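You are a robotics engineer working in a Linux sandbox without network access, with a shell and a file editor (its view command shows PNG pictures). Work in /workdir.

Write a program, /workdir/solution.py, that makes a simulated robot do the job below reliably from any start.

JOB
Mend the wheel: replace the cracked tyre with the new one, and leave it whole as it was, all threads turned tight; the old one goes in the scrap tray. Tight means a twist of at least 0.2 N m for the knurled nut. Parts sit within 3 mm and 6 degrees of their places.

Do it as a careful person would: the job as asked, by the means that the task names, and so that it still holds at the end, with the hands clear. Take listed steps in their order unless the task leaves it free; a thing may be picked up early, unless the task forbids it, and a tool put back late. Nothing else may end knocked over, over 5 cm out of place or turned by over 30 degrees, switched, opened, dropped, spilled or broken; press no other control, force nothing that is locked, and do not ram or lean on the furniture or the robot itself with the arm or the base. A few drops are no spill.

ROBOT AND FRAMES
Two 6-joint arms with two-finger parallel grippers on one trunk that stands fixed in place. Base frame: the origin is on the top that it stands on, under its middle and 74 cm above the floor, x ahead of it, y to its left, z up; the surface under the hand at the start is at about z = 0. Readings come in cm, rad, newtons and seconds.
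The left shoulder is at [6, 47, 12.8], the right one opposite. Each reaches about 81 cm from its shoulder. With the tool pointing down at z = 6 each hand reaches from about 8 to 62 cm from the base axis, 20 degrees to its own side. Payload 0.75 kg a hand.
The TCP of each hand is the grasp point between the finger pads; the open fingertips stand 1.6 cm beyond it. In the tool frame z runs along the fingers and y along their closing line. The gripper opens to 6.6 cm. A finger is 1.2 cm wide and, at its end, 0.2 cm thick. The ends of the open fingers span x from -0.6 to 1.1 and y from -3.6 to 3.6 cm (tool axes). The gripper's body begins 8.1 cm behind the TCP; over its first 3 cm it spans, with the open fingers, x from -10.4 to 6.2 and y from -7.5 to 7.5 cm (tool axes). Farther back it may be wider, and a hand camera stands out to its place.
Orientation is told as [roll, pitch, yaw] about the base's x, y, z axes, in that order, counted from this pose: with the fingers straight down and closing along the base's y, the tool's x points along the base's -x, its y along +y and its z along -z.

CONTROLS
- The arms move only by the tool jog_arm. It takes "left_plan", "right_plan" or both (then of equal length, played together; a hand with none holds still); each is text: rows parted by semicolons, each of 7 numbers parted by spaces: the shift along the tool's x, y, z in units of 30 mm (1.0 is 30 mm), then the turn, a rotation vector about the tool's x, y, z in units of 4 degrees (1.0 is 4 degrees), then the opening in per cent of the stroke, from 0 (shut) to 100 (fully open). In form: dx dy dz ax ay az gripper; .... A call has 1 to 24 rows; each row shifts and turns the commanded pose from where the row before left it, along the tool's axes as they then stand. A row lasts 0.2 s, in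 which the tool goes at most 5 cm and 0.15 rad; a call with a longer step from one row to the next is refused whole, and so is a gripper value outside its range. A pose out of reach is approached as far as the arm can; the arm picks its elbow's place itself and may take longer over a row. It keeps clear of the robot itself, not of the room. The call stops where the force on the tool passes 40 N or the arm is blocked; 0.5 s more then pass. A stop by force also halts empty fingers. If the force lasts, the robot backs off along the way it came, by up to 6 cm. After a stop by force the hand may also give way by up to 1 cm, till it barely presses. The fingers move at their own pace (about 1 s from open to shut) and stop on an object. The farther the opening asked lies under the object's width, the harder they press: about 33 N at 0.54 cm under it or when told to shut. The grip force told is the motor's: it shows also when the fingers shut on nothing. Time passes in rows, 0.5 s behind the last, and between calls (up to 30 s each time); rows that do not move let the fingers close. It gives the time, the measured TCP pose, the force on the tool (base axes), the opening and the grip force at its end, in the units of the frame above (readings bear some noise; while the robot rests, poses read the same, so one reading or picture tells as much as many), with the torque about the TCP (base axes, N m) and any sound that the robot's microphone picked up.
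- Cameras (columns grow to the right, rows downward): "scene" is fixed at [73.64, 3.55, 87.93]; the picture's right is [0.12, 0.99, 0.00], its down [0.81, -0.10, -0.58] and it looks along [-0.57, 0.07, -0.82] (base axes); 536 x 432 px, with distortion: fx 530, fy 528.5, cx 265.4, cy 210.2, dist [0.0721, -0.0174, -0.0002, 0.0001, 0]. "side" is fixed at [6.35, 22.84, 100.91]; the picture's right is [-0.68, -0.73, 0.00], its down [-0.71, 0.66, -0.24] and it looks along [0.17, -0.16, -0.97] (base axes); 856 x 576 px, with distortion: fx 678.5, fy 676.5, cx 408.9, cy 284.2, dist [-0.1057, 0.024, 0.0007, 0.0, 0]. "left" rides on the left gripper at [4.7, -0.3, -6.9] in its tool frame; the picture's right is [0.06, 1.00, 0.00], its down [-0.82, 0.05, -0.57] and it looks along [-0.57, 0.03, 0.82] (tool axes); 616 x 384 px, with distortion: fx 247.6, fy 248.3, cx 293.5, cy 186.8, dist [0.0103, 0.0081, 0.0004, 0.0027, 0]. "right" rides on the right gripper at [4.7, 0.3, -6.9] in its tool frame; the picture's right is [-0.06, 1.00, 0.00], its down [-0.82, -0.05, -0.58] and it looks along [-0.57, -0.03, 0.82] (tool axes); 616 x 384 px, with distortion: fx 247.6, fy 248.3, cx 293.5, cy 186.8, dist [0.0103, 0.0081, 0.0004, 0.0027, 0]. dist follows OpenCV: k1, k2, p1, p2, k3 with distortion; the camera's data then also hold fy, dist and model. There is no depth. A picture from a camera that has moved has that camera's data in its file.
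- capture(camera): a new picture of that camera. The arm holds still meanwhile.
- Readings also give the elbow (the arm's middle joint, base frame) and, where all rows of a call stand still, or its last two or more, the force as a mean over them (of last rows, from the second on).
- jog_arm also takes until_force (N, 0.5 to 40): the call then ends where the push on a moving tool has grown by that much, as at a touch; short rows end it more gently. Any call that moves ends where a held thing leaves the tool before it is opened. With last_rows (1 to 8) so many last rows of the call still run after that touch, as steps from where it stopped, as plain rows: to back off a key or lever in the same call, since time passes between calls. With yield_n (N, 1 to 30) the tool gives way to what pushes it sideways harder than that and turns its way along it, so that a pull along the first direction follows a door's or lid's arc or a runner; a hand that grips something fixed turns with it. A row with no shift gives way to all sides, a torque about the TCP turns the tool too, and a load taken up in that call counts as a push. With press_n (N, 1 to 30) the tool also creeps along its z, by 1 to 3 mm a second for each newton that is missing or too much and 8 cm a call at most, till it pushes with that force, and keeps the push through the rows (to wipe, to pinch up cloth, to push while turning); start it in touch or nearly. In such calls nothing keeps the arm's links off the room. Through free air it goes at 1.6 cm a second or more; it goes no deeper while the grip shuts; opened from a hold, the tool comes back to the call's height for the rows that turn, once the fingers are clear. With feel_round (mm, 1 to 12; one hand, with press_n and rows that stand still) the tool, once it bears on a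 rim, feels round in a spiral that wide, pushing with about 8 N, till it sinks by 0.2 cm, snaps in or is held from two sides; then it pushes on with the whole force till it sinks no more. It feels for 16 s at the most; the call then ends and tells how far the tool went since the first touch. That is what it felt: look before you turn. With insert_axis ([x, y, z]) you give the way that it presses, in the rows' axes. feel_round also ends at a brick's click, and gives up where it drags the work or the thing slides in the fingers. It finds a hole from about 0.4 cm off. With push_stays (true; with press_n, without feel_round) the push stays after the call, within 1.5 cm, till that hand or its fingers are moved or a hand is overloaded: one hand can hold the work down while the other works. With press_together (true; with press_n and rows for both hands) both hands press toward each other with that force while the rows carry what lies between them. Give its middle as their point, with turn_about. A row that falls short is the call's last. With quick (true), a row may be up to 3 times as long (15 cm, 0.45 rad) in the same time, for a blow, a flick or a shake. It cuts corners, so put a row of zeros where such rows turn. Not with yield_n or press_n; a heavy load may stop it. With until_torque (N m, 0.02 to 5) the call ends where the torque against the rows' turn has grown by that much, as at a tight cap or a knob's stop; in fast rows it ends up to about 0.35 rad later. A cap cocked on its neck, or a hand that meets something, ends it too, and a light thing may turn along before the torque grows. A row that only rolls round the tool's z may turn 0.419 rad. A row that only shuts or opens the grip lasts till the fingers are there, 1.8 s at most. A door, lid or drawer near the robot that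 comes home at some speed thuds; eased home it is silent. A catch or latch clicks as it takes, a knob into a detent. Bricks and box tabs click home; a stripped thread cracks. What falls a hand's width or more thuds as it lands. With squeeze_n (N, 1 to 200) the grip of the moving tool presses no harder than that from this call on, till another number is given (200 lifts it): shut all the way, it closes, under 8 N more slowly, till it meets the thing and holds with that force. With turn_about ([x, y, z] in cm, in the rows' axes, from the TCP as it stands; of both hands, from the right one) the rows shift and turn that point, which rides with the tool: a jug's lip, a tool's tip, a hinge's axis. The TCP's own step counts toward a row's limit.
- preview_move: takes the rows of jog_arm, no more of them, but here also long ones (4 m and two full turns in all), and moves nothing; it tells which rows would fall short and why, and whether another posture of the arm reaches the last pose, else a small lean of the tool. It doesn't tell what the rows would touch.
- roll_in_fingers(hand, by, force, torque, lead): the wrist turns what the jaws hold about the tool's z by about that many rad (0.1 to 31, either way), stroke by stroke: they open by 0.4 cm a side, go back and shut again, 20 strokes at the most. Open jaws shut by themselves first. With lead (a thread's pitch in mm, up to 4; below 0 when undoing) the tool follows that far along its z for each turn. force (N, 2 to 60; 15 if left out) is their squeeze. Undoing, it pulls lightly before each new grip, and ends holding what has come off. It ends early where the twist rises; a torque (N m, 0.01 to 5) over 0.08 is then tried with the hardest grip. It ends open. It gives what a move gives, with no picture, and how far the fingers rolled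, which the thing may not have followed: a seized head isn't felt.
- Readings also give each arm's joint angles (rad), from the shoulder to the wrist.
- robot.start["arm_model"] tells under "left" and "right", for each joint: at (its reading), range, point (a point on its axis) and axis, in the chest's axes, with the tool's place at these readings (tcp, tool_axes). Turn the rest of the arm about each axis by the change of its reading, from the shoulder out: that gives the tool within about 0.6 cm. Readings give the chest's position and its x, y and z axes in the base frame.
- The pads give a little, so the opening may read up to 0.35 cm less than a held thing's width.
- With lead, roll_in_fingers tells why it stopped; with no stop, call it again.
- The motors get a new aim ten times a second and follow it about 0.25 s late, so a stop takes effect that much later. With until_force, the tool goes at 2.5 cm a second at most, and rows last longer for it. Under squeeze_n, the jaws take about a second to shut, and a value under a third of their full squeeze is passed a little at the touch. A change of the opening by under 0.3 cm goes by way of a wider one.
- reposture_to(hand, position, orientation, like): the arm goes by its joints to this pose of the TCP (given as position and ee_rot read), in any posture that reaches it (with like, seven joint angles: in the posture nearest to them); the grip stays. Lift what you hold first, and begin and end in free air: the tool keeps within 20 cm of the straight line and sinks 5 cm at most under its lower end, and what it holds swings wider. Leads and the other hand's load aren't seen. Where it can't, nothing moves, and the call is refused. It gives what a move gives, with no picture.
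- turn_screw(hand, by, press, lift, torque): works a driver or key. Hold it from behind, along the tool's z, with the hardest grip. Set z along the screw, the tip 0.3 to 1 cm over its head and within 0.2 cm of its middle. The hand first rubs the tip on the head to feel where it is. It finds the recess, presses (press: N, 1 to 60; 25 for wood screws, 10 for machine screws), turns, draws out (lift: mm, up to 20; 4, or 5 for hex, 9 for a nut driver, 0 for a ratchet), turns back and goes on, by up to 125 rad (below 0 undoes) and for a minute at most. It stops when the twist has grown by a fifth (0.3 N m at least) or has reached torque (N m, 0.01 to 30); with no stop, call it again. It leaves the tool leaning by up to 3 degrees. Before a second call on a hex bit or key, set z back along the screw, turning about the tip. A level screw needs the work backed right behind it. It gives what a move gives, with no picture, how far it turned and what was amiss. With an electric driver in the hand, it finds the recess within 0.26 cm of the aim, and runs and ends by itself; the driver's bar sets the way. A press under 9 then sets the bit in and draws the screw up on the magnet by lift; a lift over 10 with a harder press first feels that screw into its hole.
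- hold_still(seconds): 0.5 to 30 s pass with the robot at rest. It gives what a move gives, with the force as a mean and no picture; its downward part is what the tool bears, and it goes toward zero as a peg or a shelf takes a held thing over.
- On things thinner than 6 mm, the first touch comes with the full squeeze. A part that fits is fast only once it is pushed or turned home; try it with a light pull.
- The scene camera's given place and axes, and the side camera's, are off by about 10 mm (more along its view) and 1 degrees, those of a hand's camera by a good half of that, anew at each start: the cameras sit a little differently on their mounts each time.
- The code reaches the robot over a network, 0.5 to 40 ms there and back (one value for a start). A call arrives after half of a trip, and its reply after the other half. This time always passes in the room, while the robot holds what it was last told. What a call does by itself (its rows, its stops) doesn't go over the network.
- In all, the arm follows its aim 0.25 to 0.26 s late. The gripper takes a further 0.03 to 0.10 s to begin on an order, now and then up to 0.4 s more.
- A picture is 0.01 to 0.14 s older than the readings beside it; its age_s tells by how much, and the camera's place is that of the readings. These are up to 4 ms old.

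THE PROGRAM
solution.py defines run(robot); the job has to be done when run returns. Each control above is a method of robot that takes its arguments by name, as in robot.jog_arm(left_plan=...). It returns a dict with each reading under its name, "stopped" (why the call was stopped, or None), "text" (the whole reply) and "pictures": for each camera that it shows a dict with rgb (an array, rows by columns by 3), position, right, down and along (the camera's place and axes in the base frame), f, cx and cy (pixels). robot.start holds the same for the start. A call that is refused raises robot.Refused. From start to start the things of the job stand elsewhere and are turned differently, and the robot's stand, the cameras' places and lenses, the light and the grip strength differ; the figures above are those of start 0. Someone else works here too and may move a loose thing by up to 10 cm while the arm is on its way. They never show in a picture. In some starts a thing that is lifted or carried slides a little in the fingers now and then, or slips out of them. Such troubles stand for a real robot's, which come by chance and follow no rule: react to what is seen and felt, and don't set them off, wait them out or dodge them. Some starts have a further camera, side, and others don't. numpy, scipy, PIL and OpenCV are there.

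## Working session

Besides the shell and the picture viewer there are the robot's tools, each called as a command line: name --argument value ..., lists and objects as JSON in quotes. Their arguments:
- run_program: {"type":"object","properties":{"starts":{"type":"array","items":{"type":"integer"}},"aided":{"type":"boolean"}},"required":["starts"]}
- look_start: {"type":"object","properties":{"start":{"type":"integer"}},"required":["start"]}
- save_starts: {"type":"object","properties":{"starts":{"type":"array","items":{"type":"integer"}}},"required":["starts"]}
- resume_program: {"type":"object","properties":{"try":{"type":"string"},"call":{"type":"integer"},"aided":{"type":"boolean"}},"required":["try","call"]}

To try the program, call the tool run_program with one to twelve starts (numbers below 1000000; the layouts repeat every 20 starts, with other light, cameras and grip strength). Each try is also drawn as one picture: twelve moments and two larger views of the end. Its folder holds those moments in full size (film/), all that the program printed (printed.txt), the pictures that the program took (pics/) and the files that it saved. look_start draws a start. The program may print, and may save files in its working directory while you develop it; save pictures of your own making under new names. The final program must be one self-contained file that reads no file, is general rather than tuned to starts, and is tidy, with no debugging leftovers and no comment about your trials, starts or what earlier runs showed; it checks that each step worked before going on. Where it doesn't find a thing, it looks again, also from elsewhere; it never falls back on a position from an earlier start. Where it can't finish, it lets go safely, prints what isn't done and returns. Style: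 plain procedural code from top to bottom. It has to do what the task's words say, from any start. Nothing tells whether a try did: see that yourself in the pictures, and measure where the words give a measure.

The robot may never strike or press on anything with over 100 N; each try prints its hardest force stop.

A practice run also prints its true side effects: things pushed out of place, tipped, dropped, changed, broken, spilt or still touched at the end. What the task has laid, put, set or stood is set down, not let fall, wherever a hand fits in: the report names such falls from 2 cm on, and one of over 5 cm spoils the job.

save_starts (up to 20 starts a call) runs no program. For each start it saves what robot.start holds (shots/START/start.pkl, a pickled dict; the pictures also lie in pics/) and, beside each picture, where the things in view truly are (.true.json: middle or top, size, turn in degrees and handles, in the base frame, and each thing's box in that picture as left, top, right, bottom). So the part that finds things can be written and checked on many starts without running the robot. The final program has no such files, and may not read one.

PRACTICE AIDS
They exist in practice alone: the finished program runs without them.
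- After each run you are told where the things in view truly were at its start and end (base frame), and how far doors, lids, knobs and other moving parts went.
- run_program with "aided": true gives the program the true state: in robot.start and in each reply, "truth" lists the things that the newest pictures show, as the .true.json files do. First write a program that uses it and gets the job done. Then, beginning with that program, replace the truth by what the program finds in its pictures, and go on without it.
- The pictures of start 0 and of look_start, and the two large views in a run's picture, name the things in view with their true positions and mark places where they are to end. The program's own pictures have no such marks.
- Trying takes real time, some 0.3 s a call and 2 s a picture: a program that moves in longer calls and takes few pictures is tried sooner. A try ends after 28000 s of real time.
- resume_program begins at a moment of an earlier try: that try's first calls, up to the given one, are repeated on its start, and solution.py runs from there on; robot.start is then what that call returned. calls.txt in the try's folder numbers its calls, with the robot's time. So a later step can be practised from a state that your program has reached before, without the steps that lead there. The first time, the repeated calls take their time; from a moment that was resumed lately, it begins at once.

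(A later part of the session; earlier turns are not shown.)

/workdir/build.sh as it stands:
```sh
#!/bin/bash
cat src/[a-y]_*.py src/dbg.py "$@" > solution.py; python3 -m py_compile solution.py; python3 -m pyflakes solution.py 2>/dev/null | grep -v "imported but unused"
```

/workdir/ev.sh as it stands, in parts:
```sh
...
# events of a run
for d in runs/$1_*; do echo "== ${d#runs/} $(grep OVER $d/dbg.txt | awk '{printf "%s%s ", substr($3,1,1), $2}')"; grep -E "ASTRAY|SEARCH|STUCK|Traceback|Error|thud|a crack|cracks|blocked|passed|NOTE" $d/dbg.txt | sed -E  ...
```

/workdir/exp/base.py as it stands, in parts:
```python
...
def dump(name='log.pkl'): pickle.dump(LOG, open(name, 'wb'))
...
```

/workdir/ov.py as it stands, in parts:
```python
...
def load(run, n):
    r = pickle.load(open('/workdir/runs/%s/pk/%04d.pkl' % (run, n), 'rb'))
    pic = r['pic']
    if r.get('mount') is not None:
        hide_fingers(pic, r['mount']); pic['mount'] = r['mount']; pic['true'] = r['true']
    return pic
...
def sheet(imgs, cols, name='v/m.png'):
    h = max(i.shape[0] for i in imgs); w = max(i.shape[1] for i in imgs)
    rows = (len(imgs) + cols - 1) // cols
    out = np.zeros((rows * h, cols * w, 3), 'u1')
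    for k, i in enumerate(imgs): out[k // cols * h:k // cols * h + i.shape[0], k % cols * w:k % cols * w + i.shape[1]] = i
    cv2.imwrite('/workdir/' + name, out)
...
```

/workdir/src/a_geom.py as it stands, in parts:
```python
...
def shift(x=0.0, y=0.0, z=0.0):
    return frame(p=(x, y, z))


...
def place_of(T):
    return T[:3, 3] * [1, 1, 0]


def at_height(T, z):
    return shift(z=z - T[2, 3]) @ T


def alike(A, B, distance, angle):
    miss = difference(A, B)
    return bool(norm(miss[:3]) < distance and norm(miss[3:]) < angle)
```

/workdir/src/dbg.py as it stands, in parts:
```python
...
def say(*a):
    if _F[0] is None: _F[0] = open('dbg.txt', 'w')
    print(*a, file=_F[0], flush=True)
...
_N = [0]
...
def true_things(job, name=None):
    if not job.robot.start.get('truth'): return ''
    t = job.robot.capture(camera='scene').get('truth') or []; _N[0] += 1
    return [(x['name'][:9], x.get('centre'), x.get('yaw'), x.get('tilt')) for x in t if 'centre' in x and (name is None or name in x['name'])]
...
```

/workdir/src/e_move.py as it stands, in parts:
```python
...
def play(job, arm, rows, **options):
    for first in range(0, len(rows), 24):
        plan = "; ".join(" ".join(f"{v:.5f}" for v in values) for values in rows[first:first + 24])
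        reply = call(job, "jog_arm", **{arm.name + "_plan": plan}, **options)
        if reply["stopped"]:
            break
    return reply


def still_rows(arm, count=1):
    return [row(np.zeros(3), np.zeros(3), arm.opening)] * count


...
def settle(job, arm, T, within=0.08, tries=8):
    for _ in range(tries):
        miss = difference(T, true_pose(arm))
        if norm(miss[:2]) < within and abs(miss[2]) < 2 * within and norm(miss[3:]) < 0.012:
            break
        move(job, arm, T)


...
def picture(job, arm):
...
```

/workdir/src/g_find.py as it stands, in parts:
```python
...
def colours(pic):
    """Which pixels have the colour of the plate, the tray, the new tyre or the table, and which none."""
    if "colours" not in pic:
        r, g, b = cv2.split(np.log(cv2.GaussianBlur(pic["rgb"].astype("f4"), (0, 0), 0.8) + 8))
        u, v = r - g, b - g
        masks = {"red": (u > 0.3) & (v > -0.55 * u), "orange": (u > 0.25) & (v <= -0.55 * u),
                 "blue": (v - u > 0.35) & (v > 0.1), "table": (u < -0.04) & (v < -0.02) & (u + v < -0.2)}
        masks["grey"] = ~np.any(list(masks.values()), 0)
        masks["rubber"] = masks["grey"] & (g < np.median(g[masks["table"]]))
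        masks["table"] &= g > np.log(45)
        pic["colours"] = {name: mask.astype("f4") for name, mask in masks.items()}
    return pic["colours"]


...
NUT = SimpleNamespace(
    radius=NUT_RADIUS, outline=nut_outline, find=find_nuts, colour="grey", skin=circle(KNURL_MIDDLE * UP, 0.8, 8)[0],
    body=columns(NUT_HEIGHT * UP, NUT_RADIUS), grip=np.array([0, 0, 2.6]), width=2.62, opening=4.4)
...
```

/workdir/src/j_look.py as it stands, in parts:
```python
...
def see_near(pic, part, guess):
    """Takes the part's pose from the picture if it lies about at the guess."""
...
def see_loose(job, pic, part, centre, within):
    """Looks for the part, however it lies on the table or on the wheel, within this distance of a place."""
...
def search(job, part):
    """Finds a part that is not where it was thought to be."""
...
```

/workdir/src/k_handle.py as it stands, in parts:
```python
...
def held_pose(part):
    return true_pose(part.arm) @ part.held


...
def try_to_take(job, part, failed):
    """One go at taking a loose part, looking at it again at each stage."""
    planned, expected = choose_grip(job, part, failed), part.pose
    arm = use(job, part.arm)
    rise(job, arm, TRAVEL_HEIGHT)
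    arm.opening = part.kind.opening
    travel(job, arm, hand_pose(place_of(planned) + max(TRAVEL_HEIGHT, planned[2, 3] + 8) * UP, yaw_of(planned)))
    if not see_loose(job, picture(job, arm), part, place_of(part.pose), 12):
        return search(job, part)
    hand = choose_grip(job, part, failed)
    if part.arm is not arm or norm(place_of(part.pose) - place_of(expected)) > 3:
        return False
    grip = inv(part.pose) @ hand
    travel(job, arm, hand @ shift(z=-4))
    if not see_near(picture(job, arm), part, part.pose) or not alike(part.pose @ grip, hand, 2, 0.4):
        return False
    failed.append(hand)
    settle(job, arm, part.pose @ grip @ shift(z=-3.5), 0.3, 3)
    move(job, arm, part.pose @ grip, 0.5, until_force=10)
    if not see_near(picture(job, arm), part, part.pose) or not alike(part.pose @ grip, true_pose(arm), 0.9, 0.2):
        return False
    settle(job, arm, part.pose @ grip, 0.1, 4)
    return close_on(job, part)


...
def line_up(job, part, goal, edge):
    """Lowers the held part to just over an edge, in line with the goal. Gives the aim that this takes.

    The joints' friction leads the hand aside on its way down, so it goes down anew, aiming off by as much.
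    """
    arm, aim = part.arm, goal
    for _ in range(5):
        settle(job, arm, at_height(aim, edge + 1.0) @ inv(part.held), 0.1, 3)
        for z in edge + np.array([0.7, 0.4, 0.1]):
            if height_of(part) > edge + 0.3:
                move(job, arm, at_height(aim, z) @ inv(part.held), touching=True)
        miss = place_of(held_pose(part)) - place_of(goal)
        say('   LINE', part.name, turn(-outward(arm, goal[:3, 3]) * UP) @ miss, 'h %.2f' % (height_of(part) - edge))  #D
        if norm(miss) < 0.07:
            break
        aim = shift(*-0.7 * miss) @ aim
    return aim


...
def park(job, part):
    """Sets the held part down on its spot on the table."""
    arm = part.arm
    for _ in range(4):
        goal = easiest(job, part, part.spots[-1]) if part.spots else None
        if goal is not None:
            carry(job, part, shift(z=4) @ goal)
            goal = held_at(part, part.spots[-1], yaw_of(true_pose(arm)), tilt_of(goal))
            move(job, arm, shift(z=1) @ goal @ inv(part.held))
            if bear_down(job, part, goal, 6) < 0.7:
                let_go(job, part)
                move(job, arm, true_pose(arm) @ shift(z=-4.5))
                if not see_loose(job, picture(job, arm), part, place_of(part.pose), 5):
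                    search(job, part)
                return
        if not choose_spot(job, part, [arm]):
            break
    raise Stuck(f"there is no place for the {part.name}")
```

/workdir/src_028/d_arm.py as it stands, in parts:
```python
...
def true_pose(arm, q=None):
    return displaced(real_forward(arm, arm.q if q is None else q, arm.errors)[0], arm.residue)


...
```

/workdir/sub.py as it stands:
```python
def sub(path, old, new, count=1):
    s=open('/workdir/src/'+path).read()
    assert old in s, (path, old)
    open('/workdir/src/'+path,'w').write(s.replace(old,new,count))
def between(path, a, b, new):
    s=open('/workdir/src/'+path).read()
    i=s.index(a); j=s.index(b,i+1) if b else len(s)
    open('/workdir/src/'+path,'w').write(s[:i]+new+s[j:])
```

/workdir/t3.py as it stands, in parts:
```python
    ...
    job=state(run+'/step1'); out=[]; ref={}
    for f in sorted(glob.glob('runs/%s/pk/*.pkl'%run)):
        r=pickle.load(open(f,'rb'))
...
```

View /workdir/v/m.png

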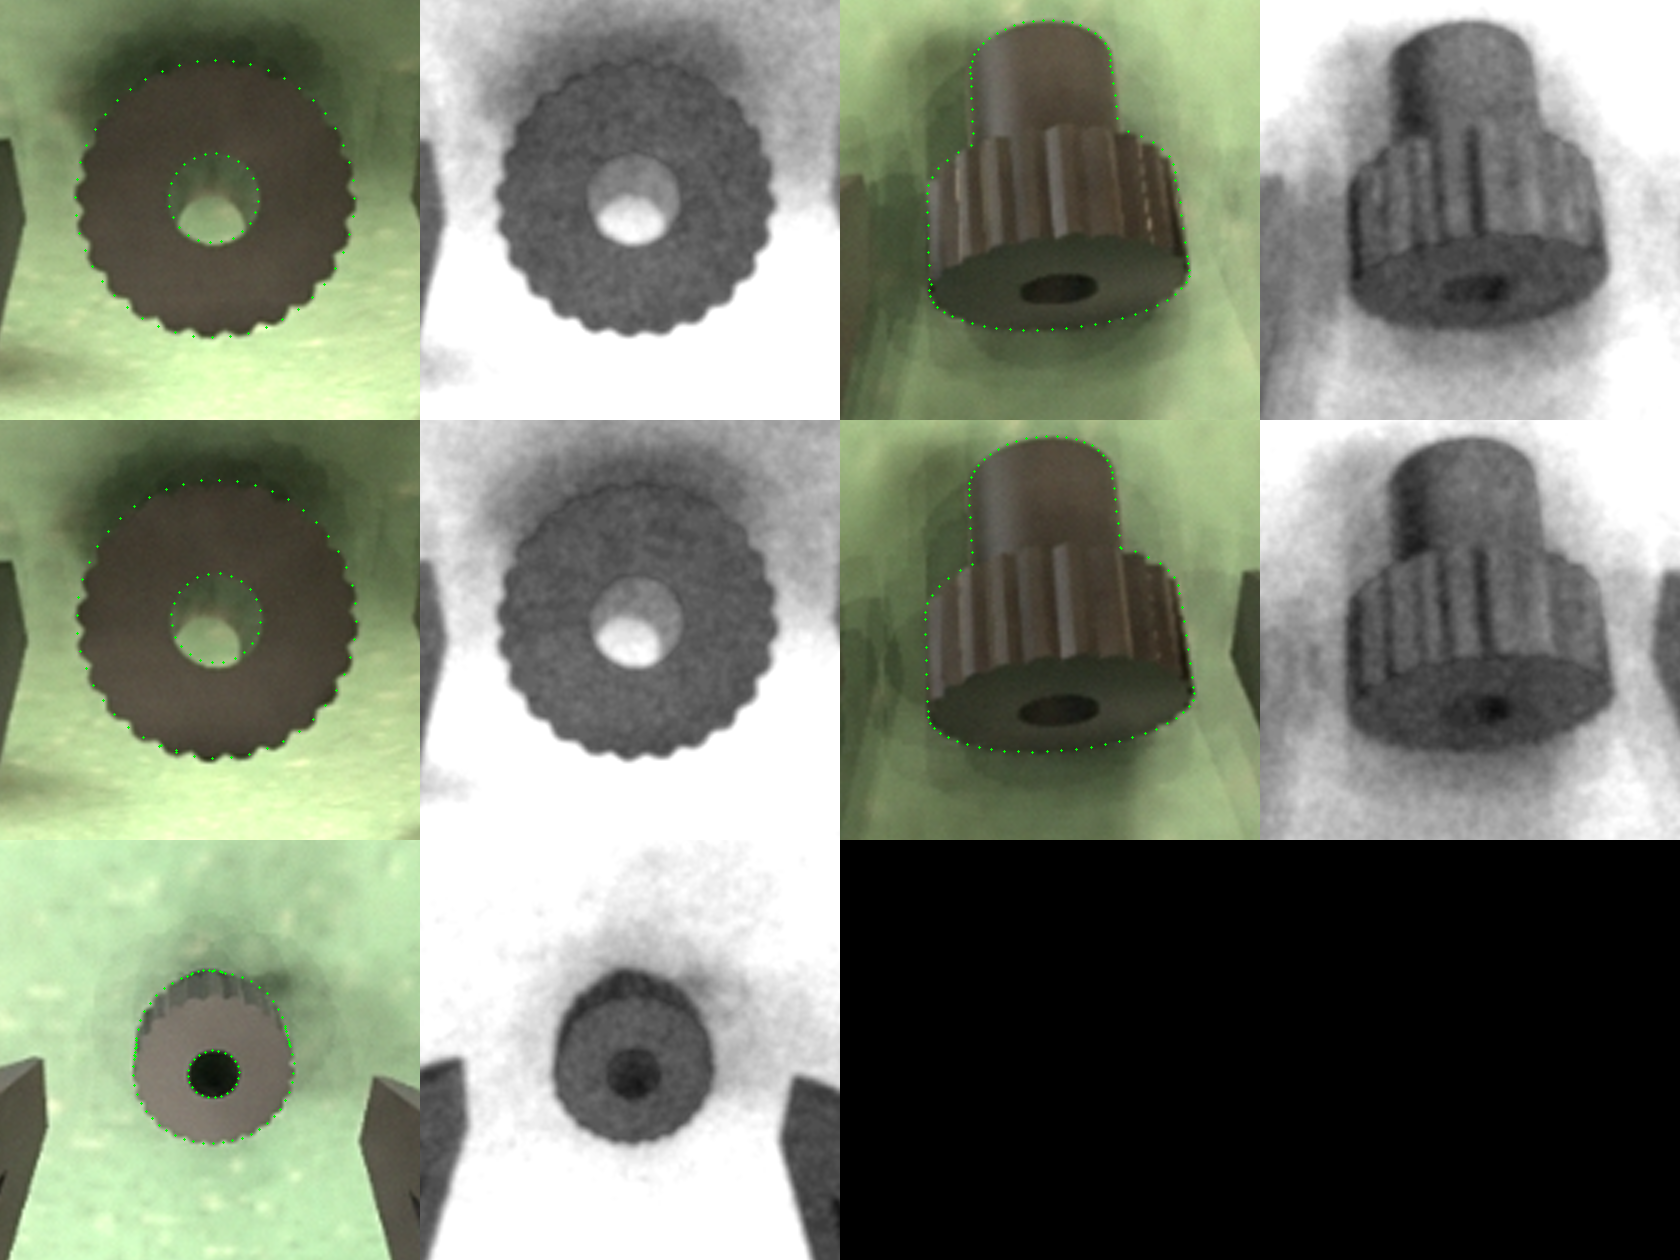

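```bash
cd /workdir && python3 - <<'EOF'
from sub import *
sub('g_find.py','''        masks["table"] &= g > np.log(45)
''','''        masks["table"] &= g > np.log(45)
        masks["dull"] = masks["grey"] | (g <= np.log(45))
''')
sub('g_find.py','''masks["rubber"] = masks["grey"] & (g < np.median(g[masks["table"]]))''','''masks["rubber"] = masks["grey"] & (g < np.median(np.append(g[masks["table"]], g.mean())))''')
sub('g_find.py','find=find_nuts, colour="grey"','find=find_nuts, colour="dull"')
sub('k_handle.py','''    if not see_near(picture(job, arm), part, part.pose) or not alike(part.pose @ grip, true_pose(arm), 0.9, 0.2):
        return False
''','''    seen = see_near(picture(job, arm), part, part.pose)
    if not (seen or part.kind is NUT) or not alike(part.pose @ grip, true_pose(arm), 0.9, 0.2):
        return False
''')
sub('k_handle.py','''                if not see_loose(job, picture(job, arm), part, place_of(part.pose), 5):
                    search(job, part)''','''                if not see_near(picture(job, arm), part, part.pose):
                    search(job, part)''')
sub('k_handle.py','''        if norm(miss) < 0.07:
            break
        aim = shift(*-0.7 * miss) @ aim''','''        if norm(miss) < 0.1:
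            break
        aim = shift(*-0.4 * miss) @ aim''')
sub('k_handle.py','''    for _ in range(5):
        settle(job, arm, at_height(aim, edge + 1.0)''','''    for _ in range(4):
        settle(job, arm, at_height(aim, edge + 1.0)''')
sub('e_move.py','''    if reply["stopped"]:
        arm.aim, arm.lag = arm.q, np.zeros(6)
''','''    MOVES(arm.name, arm.aim, arm.lag, leads, goal, before, arm.q, touching, reply["stopped"], rates, trail, arm.force, options, _N[0])  #D
    if reply["stopped"]:
        arm.aim, arm.lag = arm.q, np.zeros(6)
''')
open('src/dbg.py','a').write('''def MOVES(*a):
    with open('moves.pkl', 'ab') as f: pickle.dump(a, f)
''')
EOF
cat > exp/slip.py <<'EOF'
import random
_play = play
SL = SimpleNamespace(rng=None, count=0)
def play(job, arm, rows, **options):
    if SL.rng is None: SL.rng = random.Random(str(job.robot.start['left_position']) + SEED)
    held = [p for p in job.parts if p.held is not None and p.arm is arm]
    if held and arm.opening == 0 and not options and len(rows) > 4 and SL.count < MOST and SL.rng.random() < RATE.get(held[0].name, 0) * (len(rows) - 3):
        SL.count += 1
        k = SL.rng.randrange(1, len(rows) - 2)
        rows = [r.copy() for r in rows[:k + 2]]
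        for r in rows[k:]: r[6] = (held[0].kind.width + 1.5) / 6.6 * 100
        _play(job, arm, rows)
        reply = _play(job, arm, still_rows(arm))
        reply['stopped'] = 'test drop'
        say('   TESTDROP', held[0].name, held_pose(held[0])[:3, 3], [t for t in true_things(job) if t[0][:5] in {'nut': 'knurl', 'plate': 'clamp', 'new tyre': 'new t', 'cracked tyre': 'crack'}[held[0].name]])
        return reply
    return _play(job, arm, rows, **options)
EOF
cat > exp/cfg.py <<'EOF'
SEED, MOST = 'a', 6
RATE = {'nut': 0.012, 'plate': 0.035, 'new tyre': 0.05, 'cracked tyre': 0.05}
EOF
sed -i 's/ASTRAY|SEARCH/TESTDROP|ASTRAY|SEARCH/' ev.sh; cat ev.sh; ./build.sh exp/cfg.py exp/slip.py
```

```text
#!/bin/bash
# events of a run
for d in runs/$1_*; do echo "== ${d#runs/} $(grep OVER $d/dbg.txt | awk '{printf "%s%s ", substr($3,1,1), $2}')"; grep -E "TESTDROP|ASTRAY|SEARCH|STUCK|Traceback|Error|thud|a crack|cracks|blocked|passed|NOTE" $d/dbg.txt | sed -E "s/the commanded pose.*//; s/\[\('.*//" | cut -c1-${2:-200}; done
```

run_program --starts '[3,4,6,7,8,11,12,14]' --aided true

```text
start 3: the program ran to its end; ended at 1174 s after 819 calls; force stops 0; side effects: none; picture: runs/035_start3/film.png
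truly, at the start (base frame, cm): new tyre middle [11.9, -26.0, 1.5], turned -158.0 degrees; clamp plate middle [26.5, 5.5, 9.9], turned -90.0 degrees; knurled nut middle [30.5, 5.5, 10.7], turned -90.0 degrees; knurled nut middle [24.5, 9.0, 10.7], turned -90.0 degrees; knurled nut middle [24.5, 2.0, 10.7], turned -90.0 degrees; cracked tyre middle [26.5, 5.5, 7.3], turned -90.0 degrees; scrap top [29.0, 33.5, 0.4], turned -90.0 degrees; leaflet middle [53.0, -4.0, 13.3], turned -89.0 degrees; scrap tray middle [29.0, 33.5, 1.5], turned -90.0 degrees
truly, at the end (base frame, cm): new tyre middle [26.5, 5.6, 7.3], turned 142.0 degrees; clamp plate middle [26.5, 5.5, 9.9], turned -90.0 degrees; knurled nut middle [30.5, 5.5, 10.7], turned 126.0 degrees; knurled nut middle [24.5, 9.0, 10.7], turned 75.0 degrees; knurled nut middle [24.5, 2.0, 10.7], turned 46.0 degrees; cracked tyre middle [29.1, 33.7, 1.9], turned -44.0 degrees; scrap top [29.0, 33.5, 0.4], turned -90.0 degrees; scrap tray middle [29.0, 33.5, 1.5], turned -90.0 degrees; leaflet middle [52.9, -4.1, 13.3], turned -89.0 degrees
The wheel is mended.

start 4: the program ran to its end; ended at 387 s after 202 calls; force stops 0; side effects: none; picture: runs/035_start4/film.png
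truly, at the start (base frame, cm): new tyre middle [29.5, -26.2, 1.5], turned -115.0 degrees; clamp plate middle [26.5, -4.5, 9.9], turned -90.0 degrees; knurled nut middle [30.5, -4.5, 10.7], turned -90.0 degrees; knurled nut middle [24.5, -1.0, 10.7], turned -90.0 degrees; knurled nut middle [24.5, -8.0, 10.7], turned -90.0 degrees; cracked tyre middle [26.5, -4.5, 7.3], turned -90.0 degrees; scrap top [29.0, 23.5, 0.4], turned -90.0 degrees; leaflet middle [56.3, 1.5, 13.3], turned -105.0 degrees; scrap tray middle [29.0, 23.5, 1.5], turned -90.0 degrees
truly, at the end (base frame, cm): new tyre middle [29.5, -26.2, 1.5], turned -115.0 degrees; clamp plate middle [29.8, -15.1, 5.8], turned -121.0 degrees; knurled nut middle [13.5, -18.5, 1.4], turned 107.0 degrees; knurled nut middle [41.4, 39.6, 1.4], turned 151.0 degrees; knurled nut middle [4.4, -19.7, 1.2], turned -35.0 degrees; cracked tyre middle [26.5, -4.5, 7.3], turned -90.0 degrees; scrap top [29.0, 23.5, 0.4], turned -90.0 degrees; scrap tray middle [29.0, 23.5, 1.5], turned -90.0 degrees
Stopped: the plate lies where no hand can take it. Not done: take the plate off, scrap the cracked tyre, fit the new tyre, fit the plate, fit and tighten the nuts.

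start 6: the program ran to its end; ended at 502 s after 283 calls; force stops 0; side effects: none; picture: runs/035_start6/film.png
truly, at the start (base frame, cm): new tyre middle [25.6, -27.2, 1.5], turned -141.0 degrees; clamp plate middle [26.5, -4.5, 9.9], turned -90.0 degrees; knurled nut middle [30.5, -4.5, 10.7], turned -90.0 degrees; knurled nut middle [24.5, -1.0, 10.7], turned -90.0 degrees; knurled nut middle [24.5, -8.0, 10.7], turned -90.0 degrees; cracked tyre middle [26.5, -4.5, 7.3], turned -90.0 degrees; scrap top [29.0, 23.5, 0.4], turned -90.0 degrees; scrap tray middle [29.0, 23.5, 1.5], turned -90.0 degrees; leaflet middle [56.0, -10.0, 13.3], turned -87.0 degrees
truly, at the end (base frame, cm): new tyre middle [25.6, -27.2, 1.5], turned -141.0 degrees; clamp plate middle [12.5, -26.0, 3.1], turned -69.0 degrees; knurled nut middle [11.0, -18.6, 1.6], turned 115.0 degrees; knurled nut middle [46.4, 29.9, 1.2], turned -63.0 degrees; knurled nut middle [50.8, -51.1, 1.4], turned -16.0 degrees; cracked tyre middle [26.5, -4.5, 7.3], turned -90.0 degrees; scrap top [29.0, 23.5, 0.4], turned -90.0 degrees; scrap tray middle [29.0, 23.5, 1.5], turned -90.0 degrees; leaflet middle [56.0, -10.0, 13.3], turned -87.0 degrees
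Stopped: the plate lies where no hand can take it. Not done: take the plate off, scrap the cracked tyre, fit the new tyre, fit the plate, fit and tighten the nuts.

start 7: the program ran to its end; ended at 846 s after 523 calls; force stops 0; side effects: none; picture: runs/035_start7/film.png
truly, at the start (base frame, cm): new tyre middle [23.5, -26.5, 1.5], turned 144.0 degrees; clamp plate middle [26.5, 5.5, 9.9], turned -90.0 degrees; knurled nut middle [30.5, 5.5, 10.7], turned -90.0 degrees; knurled nut middle [24.5, 9.0, 10.7], turned -90.0 degrees; knurled nut middle [24.5, 2.0, 10.7], turned -90.0 degrees; cracked tyre middle [26.5, 5.5, 7.3], turned -90.0 degrees; scrap top [29.0, 33.5, 0.4], turned -90.0 degrees; scrap tray middle [29.0, 33.5, 1.5], turned -90.0 degrees; leaflet middle [53.3, 6.0, 13.3], turned -86.0 degrees
truly, at the end (base frame, cm): new tyre middle [26.5, 5.6, 7.3], turned 146.0 degrees; clamp plate middle [16.0, 10.3, 5.7], turned -105.0 degrees; knurled nut middle [45.3, 49.2, 1.4], turned 153.0 degrees; knurled nut middle [37.2, 49.7, 1.4], turned 150.0 degrees; knurled nut middle [38.0, -32.4, 1.4], turned 40.0 degrees; cracked tyre middle [29.6, 33.7, 1.9], turned 180.0 degrees; scrap top [29.0, 33.7, 0.4], turned -90.0 degrees; scrap tray middle [29.0, 33.7, 1.5], turned -90.0 degrees; leaflet middle [53.3, 6.0, 13.3], turned -86.0 degrees; induction plate middle [21.5, -80.0, 14.3], turned -90.0 degrees
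Stopped: the plate lies where no hand can take it. Not done: fit the plate, fit and tighten the nuts.

start 8: the program ran to its end; ended at 951 s after 636 calls; force stops 0; side effects: none; picture: runs/035_start8/film.png
truly, at the start (base frame, cm): new tyre middle [25.5, -26.5, 1.5], turned -33.0 degrees; clamp plate middle [26.5, -4.5, 9.9], turned -90.0 degrees; knurled nut middle [30.5, -4.5, 10.7], turned -90.0 degrees; knurled nut middle [24.5, -1.0, 10.7], turned -90.0 degrees; knurled nut middle [24.5, -8.0, 10.7], turned -90.0 degrees; cracked tyre middle [26.5, -4.5, 7.3], turned -90.0 degrees; scrap top [29.0, 23.5, 0.4], turned -90.0 degrees; scrap tray middle [29.0, 23.5, 1.5], turned -90.0 degrees; leaflet middle [55.6, 5.0, 13.3], turned -90.0 degrees
truly, at the end (base frame, cm): new tyre middle [26.5, -4.4, 7.3], turned -2.0 degrees; clamp plate middle [26.6, -4.5, 9.9], turned -91.0 degrees; knurled nut middle [30.5, -4.5, 10.7], turned 66.0 degrees; knurled nut middle [24.5, -1.0, 10.7], turned 6.0 degrees; knurled nut middle [24.5, -8.0, 10.7], turned 33.0 degrees; cracked tyre middle [29.0, 23.2, 1.9], turned -93.0 degrees; scrap top [29.1, 23.5, 0.4], turned -90.0 degrees; scrap tray middle [29.1, 23.5, 1.5], turned -90.0 degrees; leaflet middle [55.6, 5.0, 13.3], turned -90.0 degrees
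The wheel is mended.

start 11: the program ran to its end; ended at 1123 s after 764 calls; force stops 0; side effects: none; picture: runs/035_start11/film.png
truly, at the start (base frame, cm): new tyre middle [14.1, -28.4, 1.5], turned -77.0 degrees; clamp plate middle [16.5, -4.5, 9.9], turned -90.0 degrees; knurled nut middle [20.5, -4.5, 10.7], turned -90.0 degrees; knurled nut middle [14.5, -1.0, 10.7], turned -90.0 degrees; knurled nut middle [14.5, -8.0, 10.7], turned -90.0 degrees; cracked tyre middle [16.5, -4.5, 7.3], turned -90.0 degrees; scrap top [19.0, 23.5, 0.4], turned -90.0 degrees; leaflet middle [42.3, 0.4, 13.3], turned -95.0 degrees; scrap tray middle [19.0, 23.5, 1.5], turned -90.0 degrees
truly, at the end (base frame, cm): new tyre middle [16.5, -4.5, 7.3], turned -153.0 degrees; clamp plate middle [16.6, -4.5, 9.9], turned -90.0 degrees; knurled nut middle [20.5, -4.5, 10.7], turned 59.0 degrees; knurled nut middle [14.5, -1.0, 10.7], turned 2.0 degrees; knurled nut middle [14.5, -8.0, 10.7], turned 73.0 degrees; cracked tyre middle [18.8, 23.6, 1.9], turned -123.0 degrees; scrap top [19.0, 23.9, 0.4], turned -90.0 degrees; scrap tray middle [19.0, 23.9, 1.5], turned -90.0 degrees; leaflet middle [42.3, 0.4, 13.3], turned -95.0 degrees
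The wheel is mended.

start 12: the program ran to its end; ended at 564 s after 293 calls; force stops 0; side effects: none; picture: runs/035_start12/film.png
truly, at the start (base frame, cm): new tyre middle [15.1, -24.8, 1.5], turned 131.0 degrees; clamp plate middle [26.5, -4.5, 9.9], turned -90.0 degrees; knurled nut middle [30.5, -4.5, 10.7], turned -90.0 degrees; knurled nut middle [24.5, -1.0, 10.7], turned -90.0 degrees; knurled nut middle [24.5, -8.0, 10.7], turned -90.0 degrees; cracked tyre middle [26.5, -4.5, 7.3], turned -90.0 degrees; scrap top [29.0, 23.5, 0.4], turned -90.0 degrees; scrap tray middle [29.0, 23.5, 1.5], turned -90.0 degrees; leaflet middle [52.1, -0.6, 13.3], turned -96.0 degrees
truly, at the end (base frame, cm): new tyre middle [15.1, -24.8, 1.5], turned 131.0 degrees; clamp plate middle [27.8, -14.3, 6.4], turned -121.0 degrees; knurled nut middle [42.3, -48.8, 1.4], turned 30.0 degrees; knurled nut middle [41.3, 39.8, 1.4], turned 156.0 degrees; knurled nut middle [2.2, -18.5, 1.4], turned 122.0 degrees; cracked tyre middle [26.5, -4.5, 7.3], turned -90.0 degrees; scrap top [29.0, 23.5, 0.4], turned -90.0 degrees; scrap tray middle [29.0, 23.5, 1.5], turned -90.0 degrees; leaflet middle [52.1, -0.6, 13.3], turned -96.0 degrees
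Stopped: the plate could not be picked up. Not done: take the plate off, scrap the cracked tyre, fit the new tyre, fit the plate, fit and tighten the nuts.

start 14: the program ran to its end; ended at 673 s after 445 calls; force stops 0; side effects: none; picture: runs/035_start14/film.png
truly, at the start (base frame, cm): new tyre middle [27.5, -32.4, 1.5], turned 41.0 degrees; clamp plate middle [31.5, -4.5, 9.9], turned -90.0 degrees; knurled nut middle [35.5, -4.5, 10.7], turned -90.0 degrees; knurled nut middle [29.5, -1.0, 10.7], turned -90.0 degrees; knurled nut middle [29.5, -8.0, 10.7], turned -90.0 degrees; cracked tyre middle [31.5, -4.5, 7.3], turned -90.0 degrees; scrap top [34.0, 23.5, 0.4], turned -90.0 degrees; scrap tray middle [34.0, 23.5, 1.5], turned -90.0 degrees; leaflet middle [58.3, -13.6, 13.3], turned -101.0 degrees
truly, at the end (base frame, cm): new tyre middle [31.7, -9.2, 7.5], turned 38.0 degrees; clamp plate middle [12.9, -17.6, 1.1], turned -76.0 degrees; knurled nut middle [38.6, -47.3, 1.4], turned -7.0 degrees; knurled nut middle [16.6, 16.8, 1.4], turned 88.0 degrees; knurled nut middle [21.3, -8.2, 1.4], turned -93.0 degrees; cracked tyre middle [34.1, 23.2, 1.9], turned -108.0 degrees; scrap top [34.1, 23.4, 0.4], turned -90.0 degrees; scrap tray middle [34.1, 23.4, 1.5], turned -90.0 degrees; leaflet middle [58.3, -13.6, 13.3], turned -101.0 degrees
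Stopped: the new tyre could not be picked up. Not done: fit the new tyre, fit the plate, fit and tighten the nuts.
```

```bash
cd /workdir; ls runs | tail -12; for d in runs/035_*; do echo "== ${d#runs/}"; grep -E "TESTDROP|STUCK|Traceback|Error|NOTE|STATE drop|blocked|passed" $d/dbg.txt | sed -E "s/the commanded pose.*//; s/(STUCK[^[]*)\[.*/\1/; s/knurled n/n/g; s/ +/ /g" | cut -c1-260; done
```

```text
034_start18
034_start2
034_start20
034_start5
035_start11
035_start12
035_start14
035_start3
035_start4
035_start6
035_start7
035_start8
== 035_start11
 TESTDROP nut [ 31. -37.76 13.42] [('n', [32.0, -34.6, 1.4], 39.0, 0), ('n', [36.1, 40.6, 1.4], 157.0, 0), ('n', [14.5, -8.0, 10.7], -90.0, 0)]
STATE drop110 after call 110
 TESTDROP cracked tyre [16.35 15.7 14.48] [('cracked t', [18.6, 13.0, 4.1], -80.0, 21)]
STATE drop233 after call 233
 TESTDROP nut [ 23.73 -18.34 13.28] [('n', [33.7, -31.2, 1.4], 67.0, 180), ('n', [36.1, 40.6, 1.4], 157.0, 0), ('n', [5.8, -17.0, 1.4], 125.0, 0)]
STATE drop366 after call 366
 NOTE askew nut 134.2113588380328
STATE drop399 after call 399
 NOTE askew nut 53.93896376762591
 TESTDROP nut [ 31.05 -38. 13.5 ] [('n', [37.2, -51.0, 1.4], 102.0, 180), ('n', [36.1, 40.6, 1.4], 157.0, 0), ('n', [5.8, -17.0, 1.4], 125.0, 0)]
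STATE drop421 after call 421
 NOTE askew nut 132.97408325019776
STATE drop458 after call 458
 NOTE askew nut 52.90854595709561
STATE drop492 after call 492
== 035_start12
 TESTDROP plate [ 28.73 -17.97 14.26] [('clamp pla', [27.8, -14.3, 6.4], -121.0, 64)]
STATE drop183 after call 183
STUCK the plate could not be picked up 
== 035_start14
STATE drop254 after call 254
 TESTDROP new tyre [ 29.06 -35.01 5.54] [('new tyre', [27.9, -34.0, 1.5], 38.0, 0)]
STATE drop273 after call 273
 TESTDROP new tyre [ 29.1 -35.09 13.88] [('new tyre', [27.8, -34.6, 1.5], 39.0, 0)]
STATE drop297 after call 297
 TESTDROP new tyre [ 30.27 -22.13 14.18] [('new tyre', [27.8, -26.9, 1.5], 43.0, 0)]
STATE drop318 after call 318
 TESTDROP new tyre [31.89 -8.48 14.44] [('new tyre', [30.5, -14.0, 6.6], 38.0, 47)]
STATE drop339 after call 339
 TESTDROP new tyre [ 30.64 -13.7 11.72] [('new tyre', [31.7, -9.2, 7.5], 38.0, 49)]
STATE drop379 after call 379
STUCK the new tyre could not be picked up 
== 035_start3
 NOTE look again new tyre
 NOTE look again new tyre
 TESTDROP new tyre [ 12.09 -27.52 5.62] [('new tyre', [11.8, -26.0, 1.5], -158.0, 0)]
STATE drop256 after call 256
 TESTDROP new tyre [ 15.18 -20.54 13.87] [('new tyre', [11.8, -26.4, 1.5], -158.0, 0)]
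STATE drop281 after call 281
 TESTDROP new tyre [ 12.15 -28.2 14.03] [('new tyre', [12.0, -26.6, 1.5], -157.0, 0)]
STATE drop302 after call 302
 TESTDROP plate [38.73 24.09 13.83] [('clamp pla', [41.7, 31.9, 4.1], -58.0, 5)]
STATE drop371 after call 371
 TESTDROP nut [48.33 34.39 10.62] [('n', [48.8, 36.9, 1.2], 164.0, 74), ('n', [12.2, 18.6, 1.4], 72.0, 0), ('n', [23.6, -15.3, 1.4], 75.0, 0)]
STATE drop427 after call 427
 NOTE askew nut 27.661052454547786
 TESTDROP nut [48.58 33.77 13.52] [('n', [46.9, 41.4, 1.4], 168.0, 180), ('n', [12.2, 18.6, 1.4], 72.0, 0), ('n', [23.6, -15.3, 1.4], 75.0, 0)]
STATE drop450 after call 450
 NOTE askew nut 133.50688148933384
STATE drop484 after call 484
 NOTE askew nut 37.39371735509735
STATE drop518 after call 518
== 035_start4
STATE drop146 after call 146
 TESTDROP plate [ 32.28 -19.33 14.02] [('clamp pla', [29.8, -15.1, 5.8], -121.0, 53)]
STATE drop194 after call 194
STUCK the plate lies where no hand can take it 
== 035_start6
 TESTDROP nut [48. 29.7 4.28] [('n', [30.5, -4.5, 10.7], -90.0, 0), ('n', [42.8, 44.3, 1.4], -120.0, 180), ('n', [24.5, -8.0, 10.7], -90.0, 0)]
STATE drop69 after call 69
#86 t=159.8 jog_ l [41.63 46.28 15.12] yaw -52.2 lean [ 24.6 -32.6] F [-0.6 0.1 -2.9] T [0.15, -0.04, 0.03] gap 4.4 0.1 the left forearm leant on something, up to 18 N | stopped in row 3 (left hand): the arm was blocked; 
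#92 t=168.0 jog_ l [41.58 47.11 9.67] yaw -50.1 lean [ 26. -30.8] F [ 0.7 0.1 -3.1] T [0.04, -0.04, 0.14] gap 4.4 0.2 the left forearm leant on something, up to 18 N | stopped in row 5 (left hand): the arm was blocked; 
 TESTDROP nut [ 53.99 -51.2 0.89] [('n', [11.4, -18.4, 1.4], 111.0, 0), ('n', [46.4, 29.9, 1.2], -63.0, 74), ('n', [51.6, -53.7, 1.2], -22.0, 74)]
STATE drop207 after call 207
 TESTDROP plate [ 41.08 -45.9 1.09] [('clamp pla', [38.1, -45.9, 1.1], -151.0, 0)]
 TESTDROP plate [ 10.26 -24.99 13.75] [('clamp pla', [12.5, -26.0, 3.1], -69.0, 18)]
STATE drop276 after call 276
STUCK the plate lies where no hand can take it 
== 035_start7
 TESTDROP cracked tyre [24.63 13.97 14.37] [('cracked t', [26.5, 5.5, 7.3], -89.0, 0)]
STATE drop208 after call 208
 TESTDROP cracked tyre [24.71 17.87 14.51] [('cracked t', [29.5, 16.2, 4.8], -59.0, 27)]
STATE drop232 after call 232
 TESTDROP cracked tyre [26.49 16.07 14.76] [('cracked t', [29.6, 16.3, 4.8], -57.0, 27)]
STATE drop253 after call 253
 TESTDROP new tyre [ 21.03 -25.97 14.05] [('new tyre', [23.6, -26.7, 1.5], 145.0, 0)]
STATE drop384 after call 384
 TESTDROP plate [17.55 9.16 13.73] [('clamp pla', [13.9, 13.0, 1.5], -99.0, 4)]
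STATE drop446 after call 446
 TESTDROP plate [23.65 5.68 14.22] [('clamp pla', [16.0, 10.3, 5.7], -105.0, 50)]
STATE drop468 after call 468
STUCK the plate lies where no hand can take it 
== 035_start8
 TESTDROP plate [ 43.99 -32.93 0.99] [('clamp pla', [45.2, -33.8, 1.1], -136.0, 0)]
STATE drop178 after call 178
STATE drop227 after call 227
```

```bash
cd /workdir && ls runs/035_start4 runs/035_start4/film | head -60; cat > t12.py <<'EOF'
from ov import *
import glob
ims=[]
for run in ('035_start4','035_start6','035_start7','035_start12','035_start14'):
    fs=sorted(glob.glob('runs/%s/pk/*.pkl'%run))[-3:]
    for f in fs:
        n=int(f[-8:-4])
        p=load(run,n); im=p['rgb'][...,::-1].copy(); cv2.putText(im,run+' '+str(n),(5,20),0,0.7,Y,2); ims.append(im)
sheet(ims,3)
EOF
python3 t12.py
```

```text
runs/035_start4:
calls.txt
dbg.txt
drop146.pkl
drop194.pkl
film
film.png
moves.pkl
off1.pkl
off2.pkl
off3.pkl
pics
pk
printed.txt
solution.py
step1.pkl
step2.pkl

runs/035_start4/film:
00_0s.png
01_19s.png
02_43s.png
03_76s.png
04_106s.png
05_136s.png
06_175s.png
07_221s.png
08_281s.png
09_333s.png
10_374s.png
11_387s.png
```

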